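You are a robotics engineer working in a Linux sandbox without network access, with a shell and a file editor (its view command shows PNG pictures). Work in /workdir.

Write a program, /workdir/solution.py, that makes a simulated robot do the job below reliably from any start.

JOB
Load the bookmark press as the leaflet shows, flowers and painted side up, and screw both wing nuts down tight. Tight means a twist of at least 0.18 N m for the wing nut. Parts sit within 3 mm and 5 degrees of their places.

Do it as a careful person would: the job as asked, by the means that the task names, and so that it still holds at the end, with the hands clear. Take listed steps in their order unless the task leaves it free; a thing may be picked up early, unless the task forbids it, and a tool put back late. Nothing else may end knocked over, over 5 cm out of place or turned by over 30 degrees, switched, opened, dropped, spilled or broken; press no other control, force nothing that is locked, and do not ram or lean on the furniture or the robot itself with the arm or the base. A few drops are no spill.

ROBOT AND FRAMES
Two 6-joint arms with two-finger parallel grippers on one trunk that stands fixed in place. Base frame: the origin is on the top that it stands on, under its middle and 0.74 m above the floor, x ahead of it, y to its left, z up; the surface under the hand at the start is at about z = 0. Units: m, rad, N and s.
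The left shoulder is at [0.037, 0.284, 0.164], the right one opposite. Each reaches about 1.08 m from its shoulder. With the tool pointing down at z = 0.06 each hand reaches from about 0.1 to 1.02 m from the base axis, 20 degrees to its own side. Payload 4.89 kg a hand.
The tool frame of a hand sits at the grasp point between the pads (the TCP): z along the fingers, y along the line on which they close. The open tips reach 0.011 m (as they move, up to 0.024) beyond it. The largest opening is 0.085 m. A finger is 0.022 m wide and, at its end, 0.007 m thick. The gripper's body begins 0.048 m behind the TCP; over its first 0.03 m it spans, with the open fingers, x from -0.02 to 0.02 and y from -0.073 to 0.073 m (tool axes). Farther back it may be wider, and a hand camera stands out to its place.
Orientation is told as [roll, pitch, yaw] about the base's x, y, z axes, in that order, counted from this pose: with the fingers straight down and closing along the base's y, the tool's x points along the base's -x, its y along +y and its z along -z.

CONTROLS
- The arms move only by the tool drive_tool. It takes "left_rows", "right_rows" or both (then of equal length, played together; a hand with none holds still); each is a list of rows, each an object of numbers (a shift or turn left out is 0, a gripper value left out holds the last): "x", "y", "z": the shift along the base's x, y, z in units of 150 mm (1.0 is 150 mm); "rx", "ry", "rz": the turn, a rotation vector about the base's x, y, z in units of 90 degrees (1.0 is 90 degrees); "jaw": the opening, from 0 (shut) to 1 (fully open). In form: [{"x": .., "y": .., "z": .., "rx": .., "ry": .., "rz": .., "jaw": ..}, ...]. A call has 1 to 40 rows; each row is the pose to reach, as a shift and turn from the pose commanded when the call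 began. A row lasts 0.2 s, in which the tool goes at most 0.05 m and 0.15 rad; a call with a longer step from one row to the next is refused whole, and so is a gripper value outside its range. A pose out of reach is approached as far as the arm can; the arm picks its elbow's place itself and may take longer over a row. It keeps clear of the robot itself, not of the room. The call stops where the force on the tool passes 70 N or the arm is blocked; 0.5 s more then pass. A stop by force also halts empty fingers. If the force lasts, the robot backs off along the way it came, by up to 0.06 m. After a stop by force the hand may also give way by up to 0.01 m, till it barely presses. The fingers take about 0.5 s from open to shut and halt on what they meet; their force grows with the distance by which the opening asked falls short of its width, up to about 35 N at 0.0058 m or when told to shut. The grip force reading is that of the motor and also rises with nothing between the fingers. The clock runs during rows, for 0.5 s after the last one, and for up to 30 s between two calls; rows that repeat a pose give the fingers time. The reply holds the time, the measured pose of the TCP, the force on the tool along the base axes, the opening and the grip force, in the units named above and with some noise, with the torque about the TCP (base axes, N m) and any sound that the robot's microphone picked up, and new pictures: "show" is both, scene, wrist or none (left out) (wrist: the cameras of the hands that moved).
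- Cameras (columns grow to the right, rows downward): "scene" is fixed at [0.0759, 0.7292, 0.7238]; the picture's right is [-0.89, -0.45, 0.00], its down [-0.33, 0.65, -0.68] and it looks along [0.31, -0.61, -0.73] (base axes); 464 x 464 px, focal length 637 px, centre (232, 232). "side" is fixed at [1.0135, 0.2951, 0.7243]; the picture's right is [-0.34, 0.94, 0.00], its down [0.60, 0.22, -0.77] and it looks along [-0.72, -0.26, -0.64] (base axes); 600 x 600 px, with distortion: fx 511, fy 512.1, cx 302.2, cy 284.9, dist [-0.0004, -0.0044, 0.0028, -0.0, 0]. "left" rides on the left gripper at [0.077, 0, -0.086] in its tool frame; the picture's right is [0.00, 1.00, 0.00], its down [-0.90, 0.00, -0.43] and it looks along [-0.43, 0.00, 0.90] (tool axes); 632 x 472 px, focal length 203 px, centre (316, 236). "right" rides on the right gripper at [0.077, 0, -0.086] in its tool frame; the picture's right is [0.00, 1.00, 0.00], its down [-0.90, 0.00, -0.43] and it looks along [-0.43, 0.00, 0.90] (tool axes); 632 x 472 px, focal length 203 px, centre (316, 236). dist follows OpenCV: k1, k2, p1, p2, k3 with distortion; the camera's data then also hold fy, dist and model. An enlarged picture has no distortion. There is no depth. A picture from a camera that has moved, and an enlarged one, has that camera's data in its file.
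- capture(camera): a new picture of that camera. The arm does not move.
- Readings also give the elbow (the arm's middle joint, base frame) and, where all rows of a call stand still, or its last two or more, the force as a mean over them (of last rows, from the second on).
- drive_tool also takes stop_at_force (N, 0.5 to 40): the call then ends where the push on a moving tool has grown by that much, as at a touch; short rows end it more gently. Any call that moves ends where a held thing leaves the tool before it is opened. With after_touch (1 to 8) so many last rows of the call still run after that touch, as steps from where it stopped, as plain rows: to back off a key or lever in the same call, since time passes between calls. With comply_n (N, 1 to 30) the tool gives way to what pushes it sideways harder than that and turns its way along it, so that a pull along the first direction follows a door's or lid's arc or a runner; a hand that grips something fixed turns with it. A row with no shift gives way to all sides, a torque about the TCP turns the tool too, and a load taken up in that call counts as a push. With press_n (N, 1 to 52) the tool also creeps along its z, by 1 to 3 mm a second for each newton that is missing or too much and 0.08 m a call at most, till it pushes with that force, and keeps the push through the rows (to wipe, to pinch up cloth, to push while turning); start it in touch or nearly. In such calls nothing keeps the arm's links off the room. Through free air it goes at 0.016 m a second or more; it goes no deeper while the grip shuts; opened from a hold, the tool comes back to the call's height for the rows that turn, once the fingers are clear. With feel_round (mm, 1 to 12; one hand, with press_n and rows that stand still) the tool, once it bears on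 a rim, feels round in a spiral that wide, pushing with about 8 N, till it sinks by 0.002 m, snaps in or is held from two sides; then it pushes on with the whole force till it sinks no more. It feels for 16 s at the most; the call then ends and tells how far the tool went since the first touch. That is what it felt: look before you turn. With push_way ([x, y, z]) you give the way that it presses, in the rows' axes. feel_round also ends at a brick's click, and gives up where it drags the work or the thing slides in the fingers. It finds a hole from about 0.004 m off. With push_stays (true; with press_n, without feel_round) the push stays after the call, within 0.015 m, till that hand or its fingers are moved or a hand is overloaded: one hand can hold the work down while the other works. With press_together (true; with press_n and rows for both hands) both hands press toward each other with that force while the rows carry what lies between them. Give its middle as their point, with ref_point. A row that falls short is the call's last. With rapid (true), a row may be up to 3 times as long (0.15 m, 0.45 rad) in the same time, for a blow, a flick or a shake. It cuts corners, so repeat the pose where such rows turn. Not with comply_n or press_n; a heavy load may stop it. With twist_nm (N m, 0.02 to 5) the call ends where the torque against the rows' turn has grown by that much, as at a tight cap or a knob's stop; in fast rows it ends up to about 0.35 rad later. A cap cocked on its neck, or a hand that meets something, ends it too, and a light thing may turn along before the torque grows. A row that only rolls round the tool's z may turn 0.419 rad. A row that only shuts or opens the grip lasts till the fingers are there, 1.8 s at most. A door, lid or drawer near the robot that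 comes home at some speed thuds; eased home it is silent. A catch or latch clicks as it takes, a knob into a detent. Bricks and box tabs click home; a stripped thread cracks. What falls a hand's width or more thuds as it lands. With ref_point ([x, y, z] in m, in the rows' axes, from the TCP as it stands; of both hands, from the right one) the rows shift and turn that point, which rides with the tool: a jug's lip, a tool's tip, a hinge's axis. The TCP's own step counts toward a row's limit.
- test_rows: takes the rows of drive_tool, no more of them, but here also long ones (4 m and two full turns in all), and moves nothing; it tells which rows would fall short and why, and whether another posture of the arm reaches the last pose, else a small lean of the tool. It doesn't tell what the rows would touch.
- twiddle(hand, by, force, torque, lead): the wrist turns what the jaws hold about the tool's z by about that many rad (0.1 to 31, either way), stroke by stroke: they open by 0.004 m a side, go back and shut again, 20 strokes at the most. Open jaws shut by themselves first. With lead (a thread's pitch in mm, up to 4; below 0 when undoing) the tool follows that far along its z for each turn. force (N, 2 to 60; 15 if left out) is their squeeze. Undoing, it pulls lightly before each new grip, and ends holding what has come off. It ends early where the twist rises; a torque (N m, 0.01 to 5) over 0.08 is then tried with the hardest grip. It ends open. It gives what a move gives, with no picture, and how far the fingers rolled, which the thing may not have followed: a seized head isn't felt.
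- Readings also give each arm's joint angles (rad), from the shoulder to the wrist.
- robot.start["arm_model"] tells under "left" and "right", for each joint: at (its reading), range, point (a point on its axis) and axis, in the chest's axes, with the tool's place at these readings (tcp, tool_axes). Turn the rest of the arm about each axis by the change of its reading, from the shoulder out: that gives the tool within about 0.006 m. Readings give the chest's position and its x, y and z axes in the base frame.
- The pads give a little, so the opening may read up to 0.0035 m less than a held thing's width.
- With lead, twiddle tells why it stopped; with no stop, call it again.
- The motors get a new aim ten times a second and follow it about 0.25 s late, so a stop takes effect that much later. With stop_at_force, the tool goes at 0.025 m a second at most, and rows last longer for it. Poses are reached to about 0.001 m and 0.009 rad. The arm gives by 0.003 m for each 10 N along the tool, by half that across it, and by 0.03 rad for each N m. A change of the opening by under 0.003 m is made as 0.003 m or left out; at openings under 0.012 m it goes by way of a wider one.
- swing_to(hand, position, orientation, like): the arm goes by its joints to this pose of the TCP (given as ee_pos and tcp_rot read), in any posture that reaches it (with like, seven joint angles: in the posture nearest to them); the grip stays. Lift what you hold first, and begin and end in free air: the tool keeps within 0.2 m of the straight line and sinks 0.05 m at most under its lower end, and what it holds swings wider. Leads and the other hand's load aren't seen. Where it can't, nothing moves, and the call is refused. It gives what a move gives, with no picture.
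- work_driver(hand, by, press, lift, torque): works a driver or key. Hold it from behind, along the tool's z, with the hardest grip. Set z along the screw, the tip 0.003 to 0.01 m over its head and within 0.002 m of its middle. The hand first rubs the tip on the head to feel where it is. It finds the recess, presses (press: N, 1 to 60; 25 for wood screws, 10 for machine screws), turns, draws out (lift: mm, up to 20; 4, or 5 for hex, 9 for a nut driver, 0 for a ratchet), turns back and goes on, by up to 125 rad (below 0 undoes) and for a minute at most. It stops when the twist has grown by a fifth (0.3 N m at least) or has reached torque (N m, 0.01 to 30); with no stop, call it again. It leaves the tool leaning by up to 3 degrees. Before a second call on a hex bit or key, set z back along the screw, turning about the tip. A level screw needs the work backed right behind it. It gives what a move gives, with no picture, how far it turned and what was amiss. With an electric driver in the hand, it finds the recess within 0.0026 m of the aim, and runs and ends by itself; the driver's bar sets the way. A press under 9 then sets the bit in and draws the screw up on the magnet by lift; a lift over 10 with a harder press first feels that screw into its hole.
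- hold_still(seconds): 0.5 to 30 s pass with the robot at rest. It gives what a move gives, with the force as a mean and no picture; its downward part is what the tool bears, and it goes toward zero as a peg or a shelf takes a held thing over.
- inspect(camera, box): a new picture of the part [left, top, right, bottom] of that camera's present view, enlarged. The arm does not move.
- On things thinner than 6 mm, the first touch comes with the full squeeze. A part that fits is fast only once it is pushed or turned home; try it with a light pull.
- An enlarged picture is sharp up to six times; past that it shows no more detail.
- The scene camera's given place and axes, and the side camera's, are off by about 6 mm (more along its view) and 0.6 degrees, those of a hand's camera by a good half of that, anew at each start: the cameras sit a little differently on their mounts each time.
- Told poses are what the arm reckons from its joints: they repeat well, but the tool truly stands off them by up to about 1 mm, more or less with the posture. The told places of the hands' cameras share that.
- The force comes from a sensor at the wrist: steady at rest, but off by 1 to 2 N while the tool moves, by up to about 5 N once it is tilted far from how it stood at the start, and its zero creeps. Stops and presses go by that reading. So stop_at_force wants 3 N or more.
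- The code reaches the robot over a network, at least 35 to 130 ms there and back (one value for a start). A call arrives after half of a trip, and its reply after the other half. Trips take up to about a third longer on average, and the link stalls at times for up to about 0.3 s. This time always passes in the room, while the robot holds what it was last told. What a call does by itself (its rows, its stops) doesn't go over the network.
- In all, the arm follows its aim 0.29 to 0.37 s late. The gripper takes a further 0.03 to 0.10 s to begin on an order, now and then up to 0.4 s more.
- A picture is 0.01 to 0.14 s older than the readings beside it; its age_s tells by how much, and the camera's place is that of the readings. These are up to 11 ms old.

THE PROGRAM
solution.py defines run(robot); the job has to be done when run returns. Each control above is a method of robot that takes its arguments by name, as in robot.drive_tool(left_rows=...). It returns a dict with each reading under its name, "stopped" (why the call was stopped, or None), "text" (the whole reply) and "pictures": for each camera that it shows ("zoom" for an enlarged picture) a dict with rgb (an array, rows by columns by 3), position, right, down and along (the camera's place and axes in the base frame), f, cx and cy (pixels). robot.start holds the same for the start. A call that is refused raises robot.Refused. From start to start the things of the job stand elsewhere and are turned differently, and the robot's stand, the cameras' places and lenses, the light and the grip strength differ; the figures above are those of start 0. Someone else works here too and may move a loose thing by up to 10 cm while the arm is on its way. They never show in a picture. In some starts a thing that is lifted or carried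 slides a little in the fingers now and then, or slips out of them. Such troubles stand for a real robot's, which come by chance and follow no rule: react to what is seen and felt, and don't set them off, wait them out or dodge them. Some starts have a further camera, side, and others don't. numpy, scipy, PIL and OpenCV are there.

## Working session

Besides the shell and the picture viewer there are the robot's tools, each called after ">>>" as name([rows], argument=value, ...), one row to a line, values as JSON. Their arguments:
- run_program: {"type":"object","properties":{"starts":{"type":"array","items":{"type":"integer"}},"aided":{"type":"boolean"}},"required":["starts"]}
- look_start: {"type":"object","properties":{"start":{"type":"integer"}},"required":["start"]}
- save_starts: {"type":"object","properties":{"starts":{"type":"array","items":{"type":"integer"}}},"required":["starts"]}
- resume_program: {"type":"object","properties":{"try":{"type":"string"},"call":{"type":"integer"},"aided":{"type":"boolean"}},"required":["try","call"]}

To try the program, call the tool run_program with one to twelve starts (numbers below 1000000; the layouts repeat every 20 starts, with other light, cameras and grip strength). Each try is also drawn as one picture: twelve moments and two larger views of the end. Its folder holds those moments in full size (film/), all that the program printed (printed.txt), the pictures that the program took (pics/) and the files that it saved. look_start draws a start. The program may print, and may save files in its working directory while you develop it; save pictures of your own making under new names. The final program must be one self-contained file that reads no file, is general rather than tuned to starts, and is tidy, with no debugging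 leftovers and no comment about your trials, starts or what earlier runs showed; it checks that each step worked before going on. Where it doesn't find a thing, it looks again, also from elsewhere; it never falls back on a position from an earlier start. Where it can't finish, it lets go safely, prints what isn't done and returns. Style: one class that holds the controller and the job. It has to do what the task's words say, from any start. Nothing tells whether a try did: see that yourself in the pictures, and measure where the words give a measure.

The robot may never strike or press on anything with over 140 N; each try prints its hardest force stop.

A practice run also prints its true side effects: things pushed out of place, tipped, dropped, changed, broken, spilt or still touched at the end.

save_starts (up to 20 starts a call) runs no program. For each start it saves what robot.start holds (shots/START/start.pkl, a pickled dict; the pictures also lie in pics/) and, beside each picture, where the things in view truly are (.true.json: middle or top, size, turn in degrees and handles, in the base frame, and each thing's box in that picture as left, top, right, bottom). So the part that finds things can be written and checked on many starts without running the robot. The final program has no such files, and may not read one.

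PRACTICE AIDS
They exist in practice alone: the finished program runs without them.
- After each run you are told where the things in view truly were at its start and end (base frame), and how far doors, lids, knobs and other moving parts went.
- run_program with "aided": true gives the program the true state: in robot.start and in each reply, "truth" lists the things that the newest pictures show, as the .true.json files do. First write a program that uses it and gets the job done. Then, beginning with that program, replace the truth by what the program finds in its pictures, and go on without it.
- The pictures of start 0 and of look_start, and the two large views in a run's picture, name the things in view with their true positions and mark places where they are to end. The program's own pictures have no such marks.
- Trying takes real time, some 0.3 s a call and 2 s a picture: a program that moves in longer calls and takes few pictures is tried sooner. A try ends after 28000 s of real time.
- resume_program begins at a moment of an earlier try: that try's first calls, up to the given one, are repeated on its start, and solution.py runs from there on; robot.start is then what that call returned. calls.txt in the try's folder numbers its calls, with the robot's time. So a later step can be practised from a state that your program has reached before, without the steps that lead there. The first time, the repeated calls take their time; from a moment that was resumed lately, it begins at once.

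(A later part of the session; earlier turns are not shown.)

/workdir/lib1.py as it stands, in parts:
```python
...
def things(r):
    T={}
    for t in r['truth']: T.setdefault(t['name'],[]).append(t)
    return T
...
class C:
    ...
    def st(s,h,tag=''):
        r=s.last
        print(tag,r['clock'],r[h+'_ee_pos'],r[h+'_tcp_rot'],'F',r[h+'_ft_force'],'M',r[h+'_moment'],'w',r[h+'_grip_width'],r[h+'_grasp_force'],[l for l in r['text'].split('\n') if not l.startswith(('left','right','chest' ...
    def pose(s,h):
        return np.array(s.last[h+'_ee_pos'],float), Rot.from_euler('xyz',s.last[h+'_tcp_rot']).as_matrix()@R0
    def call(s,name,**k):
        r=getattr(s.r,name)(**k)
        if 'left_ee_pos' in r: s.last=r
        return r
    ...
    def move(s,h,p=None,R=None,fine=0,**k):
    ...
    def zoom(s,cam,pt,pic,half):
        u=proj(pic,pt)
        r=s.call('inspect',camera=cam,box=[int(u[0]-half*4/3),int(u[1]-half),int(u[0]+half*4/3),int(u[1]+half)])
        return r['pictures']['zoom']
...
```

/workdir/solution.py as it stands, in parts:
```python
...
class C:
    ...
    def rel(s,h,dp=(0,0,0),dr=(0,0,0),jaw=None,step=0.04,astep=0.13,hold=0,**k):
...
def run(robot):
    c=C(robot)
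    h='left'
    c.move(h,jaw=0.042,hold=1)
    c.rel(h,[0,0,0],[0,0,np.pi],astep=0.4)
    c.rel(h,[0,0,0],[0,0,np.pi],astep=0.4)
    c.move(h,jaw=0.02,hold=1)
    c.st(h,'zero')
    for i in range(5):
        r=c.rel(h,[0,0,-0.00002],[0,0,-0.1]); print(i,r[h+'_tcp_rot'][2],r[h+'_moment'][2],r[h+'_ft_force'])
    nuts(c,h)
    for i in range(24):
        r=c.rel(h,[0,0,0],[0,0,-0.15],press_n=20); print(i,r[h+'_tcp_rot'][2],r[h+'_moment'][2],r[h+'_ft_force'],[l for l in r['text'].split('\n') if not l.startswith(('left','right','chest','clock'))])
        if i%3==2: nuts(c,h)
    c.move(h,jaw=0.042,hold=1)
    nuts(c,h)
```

>>> resume_program(try="012_start0", call=286, aided=true)

```text
start 0: the program ran to its end; ended at 416 s after 44 calls; force stops 0; side effects: none; picture: runs/013_start0/film.png
truly, at the start (base frame, m): bookmark press base middle [0.322, 0.044, 0.031], turned 18.0 degrees; corrugated card middle [0.337, 0.252, 0.021], turned -7.0 degrees; pansy blotter middle [0.345, -0.341, 0.022], turned -2.0 degrees; corrugated card middle [0.349, -0.257, 0.021], turned -2.0 degrees; daisy blotter middle [0.358, 0.419, 0.022], turned -7.0 degrees; corrugated card middle [0.348, 0.335, 0.021], turned -7.0 degrees; painted press board middle [0.352, -0.173, 0.025], turned -2.0 degrees; wing nut middle [0.48, 0.139, 0.007], turned -33.0 degrees; wing nut middle [0.472, -0.039, 0.007], turned -117.0 degrees; bookmark press leaflet middle [0.614, 0.014, 0.133], turned -91.0 degrees; blotter rest board middle [0.316, -0.256, 0.01], turned -92.0 degrees; card rest board middle [0.315, 0.34, 0.01], turned -97.0 degrees; brush washer plug middle [0.824, 0.2, 0.06], turned 90.0 degrees; bud vase middle [0.85, 0.0, 0.067], turned 0.0 degrees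; lantern base middle [0.632, -0.36, -0.163], turned -90.0 degrees; paint tube middle [0.94, -0.07, 0.064], turned 80.0 degrees
truly, at the end (base frame, m): bookmark press base middle [0.323, 0.047, 0.031], turned 18.0 degrees; corrugated card middle [0.323, 0.047, 0.022], turned 18.0 degrees; pansy blotter middle [0.323, 0.048, 0.026], turned 18.0 degrees; corrugated card middle [0.322, 0.047, 0.04], turned 18.0 degrees; daisy blotter middle [0.324, 0.047, 0.035], turned 18.0 degrees; corrugated card middle [0.324, 0.047, 0.031], turned 18.0 degrees; painted press board middle [0.323, 0.048, 0.048], turned 18.0 degrees; wing nut middle [0.397, 0.071, 0.063], turned -45.0 degrees; wing nut middle [0.472, -0.039, 0.007], turned -117.0 degrees; bookmark press leaflet middle [0.614, 0.014, 0.133], turned -91.0 degrees; blotter rest board middle [0.316, -0.256, 0.01], turned -92.0 degrees; card rest board middle [0.315, 0.34, 0.01], turned -97.0 degrees
zero 378.4 [0.3973, 0.0697, 0.0863] [0.004, 0.002, 2.536] F [-0.5, -1.4, 0.9] M [0.01, -0.03, 0.0] w 0.0308 32.2 []
0 2.437 -0.07 [-0.5, -0.7, 0.1]
1 2.339 -0.01 [-0.5, -0.3, 0.1]
2 2.241 -0.01 [-0.1, -0.5, 0.3]
3 2.14 0.0 [-0.2, -0.5, 0.5]
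4 2.042 0.01 [0.1, -0.5, 0.1]
NUTS [([0.397, 0.069, 0.063], 100.0, 0, [0.054, 0.072])] [([0.323, 0.046, 0.031], 18.0)] [[0.042, 0.054]]
0 1.894 0.08 [-0.8, 2.7, 11.0] []
1 1.745 0.2 [-1.7, 4.1, 19.1] []
2 1.595 0.19 [0.2, 0.7, 18.2] []
NUTS [([0.398, 0.069, 0.063], 100.0, 0, [0.054, 0.072])] [([0.323, 0.046, 0.031], 18.0)] [[0.042, 0.054]]
3 1.442 0.21 [-1.1, 1.9, 20.5] []
4 1.297 0.17 [0.3, -2.0, 19.3] []
5 1.145 0.26 [-0.2, -1.5, 19.4] []
NUTS [([0.398, 0.069, 0.063], 97.0, 0, [0.054, 0.072])] [([0.323, 0.046, 0.031], 17.0)] [[0.041, 0.054]]
6 0.993 0.23 [1.1, -1.5, 20.3] []
7 0.85 0.23 [-0.1, -0.9, 19.8] []
8 0.696 0.22 [0.6, -1.8, 20.3] []
NUTS [([0.398, 0.069, 0.063], 69.0, 0, [0.054, 0.072])] [([0.323, 0.046, 0.031], 17.0)] [[0.042, 0.054]]
9 0.545 0.23 [0.0, -1.8, 19.7] []
10 0.396 0.23 [0.7, -2.5, 19.3] []
11 0.246 0.23 [0.5, -1.8, 19.5] []
NUTS [([0.398, 0.069, 0.063], 44.0, 0, [0.054, 0.072])] [([0.323, 0.046, 0.031], 17.0)] [[0.042, 0.054]]
12 0.098 0.23 [1.4, -4.1, 19.1] []
13 -0.056 0.23 [-0.7, -3.8, 19.5] []
14 -0.206 0.23 [1.9, -4.6, 19.0] []
NUTS [([0.398, 0.069, 0.063], 19.0, 0, [0.054, 0.072])] [([0.323, 0.046, 0.031], 17.0)] [[0.042, 0.054]]
15 -0.356 0.26 [1.7, -4.3, 19.2] []
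16 -0.506 0.22 [2.7, -4.9, 19.0] []
17 -0.648 0.23 [2.7, -6.6, 19.1] []
NUTS [([0.397, 0.07, 0.063], -5.0, 0, [0.054, 0.072])] [([0.323, 0.046, 0.031], 17.0)] [[0.041, 0.054]]
18 -0.805 0.12 [3.0, -6.4, 17.6] []
19 -0.958 0.02 [0.3, -6.6, 19.5] []
20 -1.107 0.01 [0.6, -5.2, 20.1] []
NUTS [([0.397, 0.07, 0.062], -36.0, 0, [0.053, 0.071])] [([0.323, 0.046, 0.031], 18.0)] [[0.041, 0.054]]
21 -1.256 0.17 [3.7, -5.3, 21.6] []
22 -1.405 0.19 [-0.6, -9.8, 19.6] []
23 -1.553 0.21 [1.8, -9.7, 18.5] []
NUTS [([0.397, 0.07, 0.062], -45.0, 0, [0.053, 0.071])] [([0.323, 0.047, 0.031], 18.0)] [[0.041, 0.054]]
NUTS [([0.397, 0.071, 0.063], -45.0, 0, [0.054, 0.072])] [([0.323, 0.047, 0.031], 18.0)] [[0.042, 0.054]]
```

```bash
cd /workdir; python3 - <<'E'
s=open('solution.py').read()
s=s.replace("    c.rel(h,[0,0,0],[0,0,np.pi],astep=0.4)\n    c.rel(h,[0,0,0],[0,0,np.pi],astep=0.4)\n","    c.rel(h,[0,0,0],[0,0,np.pi],astep=0.4)\n").replace("range(24)","range(14)").replace("press_n=20","press_n=15").replace("jaw=0.02,","jaw=0.0,")
open('solution.py','w').write(s)
E
```

```text
(no output)
```

>>> resume_program(try="012_start0", call=286, aided=true)

```text
start 0: the program ran to its end; ended at 399 s after 29 calls; force stops 0; side effects: none; picture: runs/014_start0/film.png
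truly, at the start (base frame, m): bookmark press base middle [0.322, 0.044, 0.031], turned 18.0 degrees; corrugated card middle [0.337, 0.252, 0.021], turned -7.0 degrees; pansy blotter middle [0.345, -0.341, 0.022], turned -2.0 degrees; corrugated card middle [0.349, -0.257, 0.021], turned -2.0 degrees; daisy blotter middle [0.358, 0.419, 0.022], turned -7.0 degrees; corrugated card middle [0.348, 0.335, 0.021], turned -7.0 degrees; painted press board middle [0.352, -0.173, 0.025], turned -2.0 degrees; wing nut middle [0.48, 0.139, 0.007], turned -33.0 degrees; wing nut middle [0.472, -0.039, 0.007], turned -117.0 degrees; bookmark press leaflet middle [0.614, 0.014, 0.133], turned -91.0 degrees; blotter rest board middle [0.316, -0.256, 0.01], turned -92.0 degrees; card rest board middle [0.315, 0.34, 0.01], turned -97.0 degrees; brush washer plug middle [0.824, 0.2, 0.06], turned 90.0 degrees; bud vase middle [0.85, 0.0, 0.067], turned 0.0 degrees; lantern base middle [0.632, -0.36, -0.163], turned -90.0 degrees; paint tube middle [0.94, -0.07, 0.064], turned 80.0 degrees
truly, at the end (base frame, m): bookmark press base middle [0.322, 0.048, 0.031], turned 15.0 degrees; corrugated card middle [0.322, 0.048, 0.022], turned 15.0 degrees; pansy blotter middle [0.322, 0.049, 0.026], turned 15.0 degrees; corrugated card middle [0.321, 0.048, 0.04], turned 15.0 degrees; daisy blotter middle [0.323, 0.048, 0.035], turned 15.0 degrees; corrugated card middle [0.323, 0.048, 0.031], turned 15.0 degrees; painted press board middle [0.321, 0.049, 0.048], turned 15.0 degrees; wing nut middle [0.397, 0.068, 0.063], turned 2.0 degrees; wing nut middle [0.472, -0.039, 0.007], turned -117.0 degrees; bookmark press leaflet middle [0.614, 0.014, 0.133], turned -91.0 degrees; blotter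 rest board middle [0.316, -0.256, 0.01], turned -92.0 degrees; card rest board middle [0.315, 0.34, 0.01], turned -97.0 degrees
zero 376.1 [0.397, 0.0682, 0.0865] [0.007, -0.002, -0.237] F [0.1, -1.2, 0.4] M [0.07, -0.02, 0.03] w 0.032 34.5 []
0 -0.33 0.1 [-0.2, -0.5, 0.0]
1 -0.428 0.16 [-0.1, -0.3, 0.2]
2 -0.531 0.18 [-0.6, 0.1, -0.1]
3 -0.629 0.19 [-0.2, -0.5, 0.0]
4 -0.731 0.13 [0.1, -1.4, 0.2]
NUTS [([0.397, 0.068, 0.063], 49.0, 0, [0.054, 0.072])] [([0.321, 0.048, 0.031], 15.0)] [[0.042, 0.054]]
0 -0.88 0.25 [-2.7, -1.2, 14.6] []
1 -1.033 0.15 [-1.2, -1.4, 11.1] []
2 -1.19 -0.11 [-4.2, -2.9, 12.7] []
NUTS [([0.397, 0.068, 0.063], 45.0, 0, [0.054, 0.072])] [([0.321, 0.049, 0.031], 14.0)] [[0.042, 0.054]]
3 -1.339 -0.22 [-1.8, -1.9, 12.2] []
4 -1.482 0.09 [-1.8, 0.4, 11.1] []
5 -1.627 0.12 [-3.3, 1.7, 16.0] []
NUTS [([0.397, 0.068, 0.063], 65.0, 0, [0.054, 0.072])] [([0.322, 0.048, 0.031], 15.0)] [[0.042, 0.054]]
6 -1.773 0.17 [-3.0, 1.4, 13.5] []
7 -1.925 0.23 [-2.6, 1.1, 13.8] []
8 -2.08 0.05 [-2.6, 0.8, 13.2] []
NUTS [([0.397, 0.068, 0.063], 46.0, 0, [0.054, 0.072])] [([0.322, 0.048, 0.031], 15.0)] [[0.042, 0.054]]
9 -2.231 0.05 [-3.4, 1.3, 16.2] []
10 -2.382 0.05 [-3.6, 1.3, 16.1] []
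11 -2.533 0.08 [-3.4, 1.4, 15.7] []
NUTS [([0.397, 0.068, 0.063], 20.0, 0, [0.054, 0.072])] [([0.322, 0.048, 0.031], 15.0)] [[0.042, 0.054]]
12 -2.683 0.09 [-2.2, -1.5, 15.9] []
13 -2.835 0.09 [-1.8, -1.8, 15.4] []
NUTS [([0.397, 0.068, 0.063], 2.0, 0, [0.054, 0.072])] [([0.322, 0.048, 0.031], 15.0)] [[0.042, 0.054]]
```

```bash
cd /workdir; ls; cat lib1.py; ls runs; tail -60 solution.py
```

```text
leaf.py
lib0.py
lib1.py
mont.py
pics
runs
shots
solution.py
start0
truth.py
v
import numpy as np, cv2, pickle, time
from scipy.spatial.transform import Rotation as Rot
R0=np.diag([-1.,1,-1])
def rv(v): return Rot.from_rotvec(np.asarray(v,float)).as_matrix()
def rz(a): return rv([0,0,a])
def ry(a): return rv([0,a,0])
def rx(a): return rv([a,0,0])
def logR(R): return Rot.from_matrix(R).as_rotvec()
D=np.pi/180
def tip(w): return -0.0329+np.sqrt(0.05715**2-(w/2-0.0054)**2)
def things(r):
    T={}
    for t in r['truth']: T.setdefault(t['name'],[]).append(t)
    return T
def proj(pic,X):
    d=np.asarray(X,float)-pic['position']
    z=d@pic['along']
    return np.stack([pic['cx']+pic['f']*(d@pic['right'])/z,pic['cy']+pic['f']*(d@pic['down'])/z],-1)
class C:
    def __init__(s,robot):
        s.r=robot; s.last=robot.start
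        if 'left_ee_pos' not in s.last: s.call('hold_still',seconds=0.5)
        s.cmd={h:s.pose(h) for h in ('left','right')}
    def st(s,h,tag=''):
        r=s.last
        print(tag,r['clock'],r[h+'_ee_pos'],r[h+'_tcp_rot'],'F',r[h+'_ft_force'],'M',r[h+'_moment'],'w',r[h+'_grip_width'],r[h+'_grasp_force'],[l for l in r['text'].split('\n') if not l.startswith(('left','right','chest','clock'))])
    def pose(s,h):
        return np.array(s.last[h+'_ee_pos'],float), Rot.from_euler('xyz',s.last[h+'_tcp_rot']).as_matrix()@R0
    def call(s,name,**k):
        r=getattr(s.r,name)(**k)
        if 'left_ee_pos' in r: s.last=r
        return r
    def rows(s,dp,dr,jaw=None,step=0.04,astep=0.13,n=None):
        n=n or max(1,int(np.ceil(max(np.linalg.norm(dp)/step,np.linalg.norm(dr)/astep))))
        out=[]
        for i in range(1,n+1):
            a=dp*i/n/0.15; b=dr*i/n/(np.pi/2)
            row=dict(x=float(a[0]),y=float(a[1]),z=float(a[2]),rx=float(b[0]),ry=float(b[1]),rz=float(b[2]))
            if jaw is not None: row['jaw']=float(min(1,jaw/0.085))
            out.append(row)
        return out
    def rel(s,h,dp=(0,0,0),dr=(0,0,0),jaw=None,step=0.04,astep=0.13,hold=0,**k):
        dp=np.asarray(dp,float); dr=np.asarray(dr,float)
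        rows=s.rows(dp,dr,jaw,step,astep)
        rows+= [rows[-1]]*hold
        r=s.call('drive_tool',**{h+'_rows':rows},**k)
        p0,Rc=s.cmd[h]
        s.cmd[h]=(p0+dp,rv(dr)@Rc)
        if r['stopped'] or 'press_n' in k: s.cmd[h]=s.pose(h)
        return r
    def move(s,h,p=None,R=None,fine=0,**k):
        p0,Rc=s.cmd[h]
        p=p0 if p is None else np.asarray(p,float); R=Rc if R is None else R
        r=s.rel(h,p-p0,logR(R@Rc.T),**k)
        for i in range(fine):
            pm,Rm=s.pose(h); e=p-pm; er=logR(R@Rm.T)
            if np.linalg.norm(e)<0.0003 and np.linalg.norm(er)<0.003: break
            r=s.rel(h,e,er)
        return r
    def cap(s,cam,name=None):
        r=s.call('capture',camera=cam); p=r['pictures'][cam]
        return p
    def zoom(s,cam,pt,pic,half):
        u=proj(pic,pt)
        r=s.call('inspect',camera=cam,box=[int(u[0]-half*4/3),int(u[1]-half),int(u[0]+half*4/3),int(u[1]+half)])
        return r['pictures']['zoom']
class Arm:
    def __init__(s,start,h):
        m=start['arm_model'][h]; o=np.array(start['chest position'])
        s.at=np.array(m['at']); s.range=np.array(m['range']); s.point=np.array(m['point'])+o; s.axis=np.array(m['axis'])
        s.axis/=np.maximum(np.linalg.norm(s.axis,axis=1,keepdims=True),1e-9)
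        s.tcp=np.array(m['tcp'])+o; s.R=np.array(m['tool_axes']).T
    def fk(s,q):
        R=np.eye(3); t=np.zeros(3); P=[];A=[]
        for c,a,d in zip(s.point,s.axis,q-s.at):
            P.append(R@c+t); A.append(R@a)
            Q=rv(a*d); t=t+R@(c-Q@c); R=R@Q
        return R@s.tcp+t,R@s.R,np.array(P),np.array(A)
    def ik(s,q,p,R):
        q=np.array(q,float)
        for i in range(60):
            p0,Rc,P,A=s.fk(q)
            e=np.r_[p-p0,logR(R@Rc.T)]
            if np.linalg.norm(e)<1e-5: return q
            J=np.vstack([np.cross(A,p0-P).T,A.T])
            dq=J.T@np.linalg.solve(J@J.T+1e-5*np.eye(6),e)
            q+=dq*min(1,0.3/np.abs(dq).max())
        return None
002_start0
003_start0
004_start0
005_start0
006_start0
007_start0
008_start0
009_start0
010_start0
011_start0
012_start0
013_start0
014_start0
        if r['stopped'] or 'press_n' in k: s.cmd[h]=s.pose(h)
        return r
    def move(s,h,p=None,R=None,fine=0,**k):
        p0,Rc=s.cmd[h]
        p=p0 if p is None else np.asarray(p,float); R=Rc if R is None else R
        r=s.rel(h,p-p0,logR(R@Rc.T),**k)
        for i in range(fine):
            pm,Rm=s.pose(h); e=p-pm; er=logR(R@Rm.T)
            if np.linalg.norm(e)<0.0003 and np.linalg.norm(er)<0.003: break
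            r=s.rel(h,e,er)
        return r
    def cap(s,cam,name=None):
        r=s.call('capture',camera=cam); p=r['pictures'][cam]
        return p
    def zoom(s,cam,pt,pic,half):
        u=proj(pic,pt)
        r=s.call('inspect',camera=cam,box=[int(u[0]-half*4/3),int(u[1]-half),int(u[0]+half*4/3),int(u[1]+half)])
        return r['pictures']['zoom']
class Arm:
    def __init__(s,start,h):
        m=start['arm_model'][h]; o=np.array(start['chest position'])
        s.at=np.array(m['at']); s.range=np.array(m['range']); s.point=np.array(m['point'])+o; s.axis=np.array(m['axis'])
        s.axis/=np.maximum(np.linalg.norm(s.axis,axis=1,keepdims=True),1e-9)
        s.tcp=np.array(m['tcp'])+o; s.R=np.array(m['tool_axes']).T
    def fk(s,q):
        R=np.eye(3); t=np.zeros(3); P=[];A=[]
        for c,a,d in zip(s.point,s.axis,q-s.at):
            P.append(R@c+t); A.append(R@a)
            Q=rv(a*d); t=t+R@(c-Q@c); R=R@Q
        return R@s.tcp+t,R@s.R,np.array(P),np.array(A)
    def ik(s,q,p,R):
        q=np.array(q,float)
        for i in range(60):
            p0,Rc,P,A=s.fk(q)
            e=np.r_[p-p0,logR(R@Rc.T)]
            if np.linalg.norm(e)<1e-5: return q
            J=np.vstack([np.cross(A,p0-P).T,A.T])
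            dq=J.T@np.linalg.solve(J@J.T+1e-5*np.eye(6),e)
            q+=dq*min(1,0.3/np.abs(dq).max())
        return None
def nuts(c,h):
    r=c.call('capture',camera=h)
    n=things(r).get('wing nut',[])
    print('NUTS',[(t['centre'],t['yaw'],t['tilt'],t['foot_top_z']) for t in n][:1],[(t['centre'],t['yaw']) for t in things(r).get('bookmark press base',[])],[t['foot_top_z'] for t in things(r).get('painted press board',[])])
    return n,r['pictures'][h]
def run(robot):
    c=C(robot)
    h='left'
    c.move(h,jaw=0.042,hold=1)
    c.rel(h,[0,0,0],[0,0,np.pi],astep=0.4)
    c.move(h,jaw=0.0,hold=1)
    c.st(h,'zero')
    for i in range(5):
        r=c.rel(h,[0,0,-0.00002],[0,0,-0.1]); print(i,r[h+'_tcp_rot'][2],r[h+'_moment'][2],r[h+'_ft_force'])
    nuts(c,h)
    for i in range(14):
        r=c.rel(h,[0,0,0],[0,0,-0.15],press_n=15); print(i,r[h+'_tcp_rot'][2],r[h+'_moment'][2],r[h+'_ft_force'],[l for l in r['text'].split('\n') if not l.startswith(('left','right','chest','clock'))])
        if i%3==2: nuts(c,h)
    c.move(h,jaw=0.042,hold=1)
    nuts(c,h)
```

```bash
cd /workdir; cat truth.py; cat mont.py; python3 truth.py | head -80; cat runs/014_start0/printed.txt | tail -60
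```

```text
import json,glob,pickle,sys
def things(s):
    seen={}
    for f in sorted(glob.glob(f'shots/{s}/pics/*.true.json')):
        for t in json.load(open(f))['things']:
            seen[(t['name'],tuple(t['centre']))]=t
    return list(seen.values())
if __name__=='__main__':
  for s in range(20):
    d=pickle.load(open(f'shots/{s}/start.pkl','rb'))
    print('---',s,list(d['pictures']),d['left_ee_pos'],d['right_ee_pos'],d['chest position'], d['pictures']['scene']['position'], d['pictures']['left']['f'],d['pictures']['left']['rgb'].shape)
    for t in sorted(things(s),key=lambda t:t['name']):
        if any(k in t['name'] for k in ['press','card','blotter','nut']):
            print('  ',t['name'],t['centre'],t['size'],t['yaw'],t['tilt'])
import cv2,sys,numpy as np
def mont(files,out,cols=3,h=None,scale=1):
    ims=[cv2.imread(f) if isinstance(f,str) else f for f in files]
    if h: ims=[cv2.resize(i,(int(i.shape[1]*h/i.shape[0]),h),interpolation=cv2.INTER_AREA if h<i.shape[0] else cv2.INTER_CUBIC) for i in ims]
    H=max(i.shape[0] for i in ims);W=max(i.shape[1] for i in ims)
    rows=(len(ims)+cols-1)//cols
    M=np.zeros((rows*H,cols*W,3),np.uint8)
    for k,i in enumerate(ims):
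        M[k//cols*H:k//cols*H+i.shape[0],k%cols*W:k%cols*W+i.shape[1]]=i
    cv2.imwrite(out,M)
if __name__=='__main__':
    mont(sys.argv[4:],sys.argv[1],int(sys.argv[2]),int(sys.argv[3]) or None)
--- 0 ['scene', 'right', 'left', 'side'] [0.522, 0.2052, 0.2928] [0.5838, -0.2433, 0.2606] [-0.0001, 0.0002, 0.1638] [0.0759 0.7292 0.7238] 203.2 (472, 632, 3)
   blotter rest board [0.316, -0.256, 0.01] [0.24, 0.28, 0.019] -92.0 0
   bookmark press base [0.322, 0.044, 0.031] [0.2, 0.07, 0.063] 18.0 0
   bookmark press leaflet [0.614, 0.014, 0.133] [0.42, 0.193, 0.265] -91.0 0
   card rest board [0.315, 0.34, 0.01] [0.24, 0.28, 0.019] -97.0 0
   corrugated card [0.337, 0.252, 0.021] [0.19, 0.056, 0.004] -7.0 0
   corrugated card [0.349, -0.257, 0.021] [0.19, 0.056, 0.004] -2.0 0
   corrugated card [0.348, 0.335, 0.021] [0.19, 0.056, 0.004] -7.0 0
   daisy blotter [0.358, 0.419, 0.022] [0.19, 0.056, 0.005] -7.0 0
   painted press board [0.352, -0.173, 0.025] [0.19, 0.056, 0.012] -2.0 0
   pansy blotter [0.345, -0.341, 0.022] [0.19, 0.056, 0.005] -2.0 0
   wing nut [0.48, 0.139, 0.007] [0.032, 0.014, 0.018] -33.0 90
   wing nut [0.472, -0.039, 0.007] [0.032, 0.014, 0.018] -117.0 90
--- 1 ['scene', 'right', 'left', 'side'] [0.5045, 0.2454, 0.2438] [0.6792, -0.3303, 0.247] [0.0002, -0.0001, 0.1639] [0.0257 0.7957 0.6485] 203.2 (472, 632, 3)
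   bookmark press base [0.302, 0.061, 0.031] [0.2, 0.07, 0.063] -112.0 0
   bookmark press leaflet [0.563, 0.036, 0.133] [0.42, 0.193, 0.265] -88.0 0
   card rest board [0.281, 0.359, 0.01] [0.24, 0.28, 0.019] -90.0 0
   corrugated card [0.313, 0.275, 0.021] [0.19, 0.056, 0.004] 0.0 0
   corrugated card [0.329, -0.254, 0.021] [0.19, 0.056, 0.004] 4.0 0
   corrugated card [0.314, 0.359, 0.021] [0.19, 0.056, 0.004] 0.0 0
   daisy blotter [0.314, 0.443, 0.022] [0.19, 0.056, 0.005] 0.0 0
   painted press board [0.324, -0.17, 0.025] [0.19, 0.056, 0.012] 4.0 0
   pansy blotter [0.334, -0.338, 0.022] [0.19, 0.056, 0.005] 4.0 0
   wing nut [0.102, 0.225, 0.007] [0.032, 0.014, 0.018] -131.0 90
   wing nut [0.37, -0.081, 0.007] [0.032, 0.014, 0.018] 98.0 90
--- 2 ['scene', 'right', 'left', 'side'] [0.6056, 0.2282, 0.3202] [0.5356, -0.3025, 0.2651] [-0.0, -0.0001, 0.1641] [ 0.1047 -0.4204  0.906 ] 203.2 (472, 632, 3)
   blotter rest board [0.355, -0.235, 0.01] [0.24, 0.28, 0.019] -90.0 0
   bookmark press base [0.371, 0.034, 0.031] [0.2, 0.07, 0.063] 104.0 0
   bookmark press leaflet [0.608, 0.044, 0.133] [0.42, 0.193, 0.265] -90.0 0
   corrugated card [0.349, 0.265, 0.021] [0.19, 0.056, 0.004] -1.0 0
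   corrugated card [0.388, -0.235, 0.021] [0.19, 0.056, 0.004] 0.0 0
   corrugated card [0.351, 0.349, 0.021] [0.19, 0.056, 0.004] -1.0 0
   daisy blotter [0.353, 0.433, 0.022] [0.19, 0.056, 0.005] -1.0 0
   painted press board [0.388, -0.151, 0.025] [0.19, 0.056, 0.012] 0.0 0
   pansy blotter [0.388, -0.319, 0.022] [0.19, 0.056, 0.005] 0.0 0
   wing nut [0.396, 0.192, 0.007] [0.032, 0.014, 0.018] -10.0 90
   wing nut [0.193, -0.153, 0.007] [0.032, 0.014, 0.018] -105.0 90
--- 3 ['scene', 'right', 'left', 'side'] [0.5276, 0.1904, 0.3286] [0.485, -0.2818, 0.3333] [0.0, -0.0001, 0.1637] [0.9172 0.3025 0.7936] 203.2 (472, 632, 3)
   blotter rest board [0.325, -0.233, 0.01] [0.24, 0.28, 0.019] -75.0 0
   bookmark press base [0.352, 0.046, 0.031] [0.2, 0.07, 0.063] 134.0 0
   bookmark press leaflet [0.61, 0.073, 0.133] [0.42, 0.193, 0.265] -89.0 0
   card rest board [0.303, 0.335, 0.01] [0.24, 0.28, 0.019] -90.0 0
   corrugated card [0.337, 0.251, 0.021] [0.19, 0.056, 0.004] 0.0 0
   corrugated card [0.357, -0.224, 0.021] [0.19, 0.056, 0.004] 15.0 0
   corrugated card [0.336, 0.335, 0.021] [0.19, 0.056, 0.004] 0.0 0
   daisy blotter [0.336, 0.419, 0.022] [0.19, 0.056, 0.005] 0.0 0
   painted press board [0.335, -0.143, 0.025] [0.19, 0.056, 0.012] 15.0 0
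   pansy blotter [0.379, -0.305, 0.022] [0.19, 0.056, 0.005] 15.0 0
   wing nut [0.171, 0.272, 0.016] [0.032, 0.014, 0.018] -18.0 90
   wing nut [0.162, -0.167, 0.016] [0.032, 0.014, 0.018] -58.0 90
--- 4 ['scene', 'right', 'left', 'side'] [0.5375, 0.1611, 0.3507] [0.6726, -0.3615, 0.2864] [0.0001, 0.0, 0.164] [0.2771 0.7521 0.7977] 203.2 (472, 632, 3)
   blotter rest board [0.346, -0.232, 0.01] [0.24, 0.28, 0.019] -93.0 0
   bookmark press base [0.368, 0.092, 0.031] [0.2, 0.07, 0.063] -54.0 0
   bookmark press leaflet [0.607, 0.05, 0.133] [0.42, 0.193, 0.265] -90.0 0
   card rest board [0.355, 0.335, 0.01] [0.24, 0.28, 0.019] -90.0 0
   corrugated card [0.388, 0.251, 0.021] [0.19, 0.056, 0.004] 0.0 0
   corrugated card [0.378, -0.234, 0.021] [0.19, 0.056, 0.004] -3.0 0
   corrugated card [0.388, 0.335, 0.021] [0.19, 0.056, 0.004] 0.0 0
   daisy blotter [0.388, 0.419, 0.022] [0.19, 0.056, 0.005] 0.0 0
   painted press board [0.384, -0.15, 0.025] [0.19, 0.056, 0.012] -3.0 0
   pansy blotter [0.373, -0.318, 0.022] [0.19, 0.056, 0.005] -3.0 0
   wing nut [0.171, 0.224, 0.007] [0.032, 0.014, 0.018] 10.0 90
   wing nut [0.163, -0.176, 0.007] [0.032, 0.014, 0.018] -170.0 90
--- 5 ['scene', 'right', 'left', 'side'] [0.5334, 0.1737, 0.2993] [0.5009, -0.2519, 0.3356] [0.0001, 0.0002, 0.164] [0.0876 0.8076 0.7029] 203.2 (472, 632, 3)
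   blotter rest board [0.336, -0.246, 0.01] [0.24, 0.28, 0.019] -86.0 0
   bookmark press base [0.29, 0.061, 0.031] [0.2, 0.07, 0.063] 159.0 0
   bookmark press leaflet [0.616, 0.008, 0.133] [0.42, 0.193, 0.265] -91.0 0
   card rest board [0.325, 0.313, 0.01] [0.24, 0.28, 0.019] -81.0 0
   corrugated card [0.371, 0.235, 0.021] [0.19, 0.056, 0.004] 9.0 0
   corrugated card [0.369, -0.243, 0.021] [0.19, 0.056, 0.004] 4.0 0
   corrugated card [0.358, 0.318, 0.021] [0.19, 0.056, 0.004] 9.0 0
   daisy blotter [0.344, 0.401, 0.022] [0.19, 0.056, 0.005] 9.0 0
   painted press board [0.362, -0.159, 0.025] [0.19, 0.056, 0.012] 4.0 0
   pansy blotter [0.375, -0.327, 0.022] [0.19, 0.056, 0.005] 4.0 0
   wing nut [0.384, 0.487, 0.007] [0.032, 0.014, 0.018] 83.0 90
   wing nut [0.219, -0.128, 0.011] [0.032, 0.014, 0.018] 8.0 55
--- 6 ['scene', 'right', 'left', 'side'] [0.5603, 0.0313, 0.3156] [0.4704, -0.486, 0.3375] [0.0001, -0.0001, 0.1639] [ 0.8225 -0.5663  0.7657] 203.2 (472, 632, 3)
   blotter rest board [0.305, -0.335, 0.01] [0.24, 0.28, 0.019] -90.0 0
   bookmark press base [0.324, -0.051, 0.031] [0.2, 0.07, 0.063] 126.0 0
   bookmark press leaflet [0.569, -0.049, 0.133] [0.42, 0.193, 0.265] -91.0 0
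zero 376.1 [0.397, 0.0682, 0.0865] [0.007, -0.002, -0.237] F [0.1, -1.2, 0.4] M [0.07, -0.02, 0.03] w 0.032 34.5 []
0 -0.33 0.1 [-0.2, -0.5, 0.0]
1 -0.428 0.16 [-0.1, -0.3, 0.2]
2 -0.531 0.18 [-0.6, 0.1, -0.1]
3 -0.629 0.19 [-0.2, -0.5, 0.0]
4 -0.731 0.13 [0.1, -1.4, 0.2]
NUTS [([0.397, 0.068, 0.063], 49.0, 0, [0.054, 0.072])] [([0.321, 0.048, 0.031], 15.0)] [[0.042, 0.054]]
0 -0.88 0.25 [-2.7, -1.2, 14.6] []
1 -1.033 0.15 [-1.2, -1.4, 11.1] []
2 -1.19 -0.11 [-4.2, -2.9, 12.7] []
NUTS [([0.397, 0.068, 0.063], 45.0, 0, [0.054, 0.072])] [([0.321, 0.049, 0.031], 14.0)] [[0.042, 0.054]]
3 -1.339 -0.22 [-1.8, -1.9, 12.2] []
4 -1.482 0.09 [-1.8, 0.4, 11.1] []
5 -1.627 0.12 [-3.3, 1.7, 16.0] []
NUTS [([0.397, 0.068, 0.063], 65.0, 0, [0.054, 0.072])] [([0.322, 0.048, 0.031], 15.0)] [[0.042, 0.054]]
6 -1.773 0.17 [-3.0, 1.4, 13.5] []
7 -1.925 0.23 [-2.6, 1.1, 13.8] []
8 -2.08 0.05 [-2.6, 0.8, 13.2] []
NUTS [([0.397, 0.068, 0.063], 46.0, 0, [0.054, 0.072])] [([0.322, 0.048, 0.031], 15.0)] [[0.042, 0.054]]
9 -2.231 0.05 [-3.4, 1.3, 16.2] []
10 -2.382 0.05 [-3.6, 1.3, 16.1] []
11 -2.533 0.08 [-3.4, 1.4, 15.7] []
NUTS [([0.397, 0.068, 0.063], 20.0, 0, [0.054, 0.072])] [([0.322, 0.048, 0.031], 15.0)] [[0.042, 0.054]]
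12 -2.683 0.09 [-2.2, -1.5, 15.9] []
13 -2.835 0.09 [-1.8, -1.8, 15.4] []
NUTS [([0.397, 0.068, 0.063], 2.0, 0, [0.054, 0.072])] [([0.322, 0.048, 0.031], 15.0)] [[0.042, 0.054]]Traceback (most recent call last):
  File "/workdir/truth.py", line 14, in <module>
    print('  ',t['name'],t['centre'],t['size'],t['yaw'],t['tilt'])
    ~~~~~^^^^^^^^^^^^^^^^^^^^^^^^^^^^^^^^^^^^^^^^^^^^^^^^^^^^^^^^^
BrokenPipeError: [Errno 32] Broken pipe
```

```bash
cd /workdir; tail -30 runs/012_start0/calls.txt; tail -30 runs/012_start0/printed.txt; ls runs/012_start0/pics | tail; ls runs/009_start0/pics | tail -20
```

```text
259 339.2 s drive_tool
260 340.5 s drive_tool
261 342.8 s drive_tool
262 345.0 s drive_tool
263 346.1 s drive_tool
264 347.2 s drive_tool
265 348.2 s drive_tool
266 349.4 s drive_tool
267 350.5 s drive_tool
268 351.6 s drive_tool
269 352.6 s drive_tool
270 353.8 s drive_tool
271 354.9 s drive_tool
272 355.9 s drive_tool
273 357.0 s drive_tool
274 358.1 s drive_tool
275 359.2 s drive_tool
276 360.3 s drive_tool
277 361.4 s drive_tool
278 362.5 s drive_tool
279 363.6 s drive_tool
280 364.7 s drive_tool
281 365.8 s drive_tool
282 366.9 s drive_tool
283 368.0 s drive_tool
284 369.1 s drive_tool
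285 370.2 s drive_tool
286 371.3 s drive_tool
287 371.4 s capture
288 371.5 s capture
zero 345.0 [0.3971, 0.0683, 0.088] [0.009, 0.0, 0.218] F [0.1, 0.3, 2.4] M [0.04, 0.06, 0.03] w 0.032 35.0 []
0 0.079 0.04 [-0.1, 0.1, 3.3]
1 -0.075 0.05 [-0.4, 0.2, 2.6]
2 -0.229 0.04 [-0.5, 0.1, 3.1]
3 -0.373 0.02 [-1.0, 0.5, 3.4]
4 -0.526 0.03 [-1.6, 0.1, 3.3]
5 -0.674 0.04 [-1.0, 0.3, 3.2]
6 -0.831 0.02 [-0.8, 0.5, 3.1]
7 -0.974 0.03 [-0.9, 0.7, 2.9]
8 -1.129 0.03 [-1.4, 1.0, 2.9]
9 -1.272 0.03 [-1.4, 0.3, 3.1]
10 -1.424 0.03 [-1.3, 0.8, 3.4]
11 -1.58 0.02 [-1.8, 1.2, 3.1]
12 -1.723 0.02 [-1.0, 0.8, 3.0]
13 -1.876 0.03 [-1.4, 0.9, 3.5]
14 -2.025 0.03 [-4.0, 0.2, 3.2]
15 -2.175 0.02 [-1.6, 0.6, 3.1]
16 -2.328 0.04 [-0.9, 0.5, 3.6]
17 -2.477 0.03 [-1.4, 0.5, 3.8]
18 -2.625 0.04 [-0.8, 0.5, 3.6]
19 -2.773 0.04 [-1.6, 0.8, 3.0]
20 -2.923 0.04 [-0.8, 0.6, 3.0]
21 -3.077 0.04 [-1.0, 0.7, 3.1]
22 3.056 0.08 [-1.3, 1.0, 3.3]
23 2.908 0.11 [-1.6, 0.7, 3.9]
NUTS [([0.397, 0.068, 0.063], 77.0, 0, [0.054, 0.072])] [([0.322, 0.046, 0.031], 17.0)] [[0.042, 0.054]]
NUTS [([0.397, 0.068, 0.063], 77.0, 0, [0.054, 0.072])] [([0.322, 0.046, 0.031], 17.0)] [[0.042, 0.054]]
335_left.json
335_left.png
336_left.json
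336_left.png
172_zoom.json
172_zoom.png
174_left.json
174_left.png
175_zoom.json
175_zoom.png
178_left.json
178_left.png
180_left.json
180_left.png
182_left.json
182_left.png
184_left.json
184_left.png
185_zoom.json
185_zoom.png
189_left.json
189_left.png
190_zoom.json
190_zoom.png
```

View /workdir/start0/pics/000_side.png

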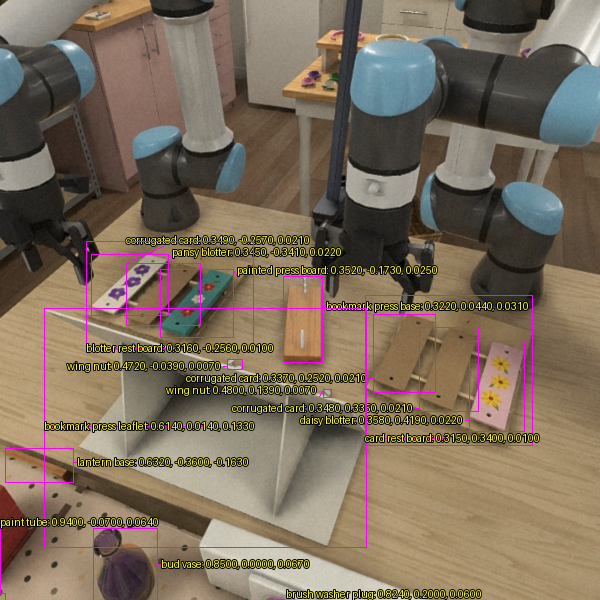

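```bash
cd /workdir; cat lib1.py > solution.py; cat >> solution.py <<'EOF'
def nuts(c,h):
    r=c.call('capture',camera=h)
    n=things(r).get('wing nut',[])
    print('NUTS',[(t['centre'],t['yaw'],t['tilt'],t['foot_top_z']) for t in n][:1],[(t['centre'],t['yaw']) for t in things(r).get('bookmark press base',[])],[t['foot_top_z'] for t in things(r).get('painted press board',[])])
    return n,r['pictures'][h]
def run(robot):
    c=C(robot)
    h='left'
    c.move(h,jaw=0.042,hold=1)
    c.rel(h,[0,0,0],[0,0,1.5*np.pi],astep=0.4)
    p,R=c.pose(h)
    c.move(h,[p[0],p[1],0.0895],fine=2)
    c.move(h,jaw=0.0,hold=1)
    c.st(h,'zero')
    n,pic=nuts(c,h); c.zoom(h,[p[0],p[1],0.065],pic,40)
    r=c.rel(h,[0,0,0],[0,0,0],press_n=20,hold=8); c.st(h,'pressed')
    for i in range(30):
        r=c.rel(h,[0,0,0],[0,0,-0.12],press_n=20); print(i,r[h+'_ee_pos'][2],r[h+'_tcp_rot'][2],r[h+'_moment'][2],r[h+'_ft_force'],r[h+'_grip_width'],[l for l in r['text'].split('\n') if not l.startswith(('left','right','chest','clock'))])
        if i%3==2: nuts(c,h)
    c.move(h,jaw=0.042,hold=1)
    nuts(c,h)
EOF
```

```text
(no output)
```

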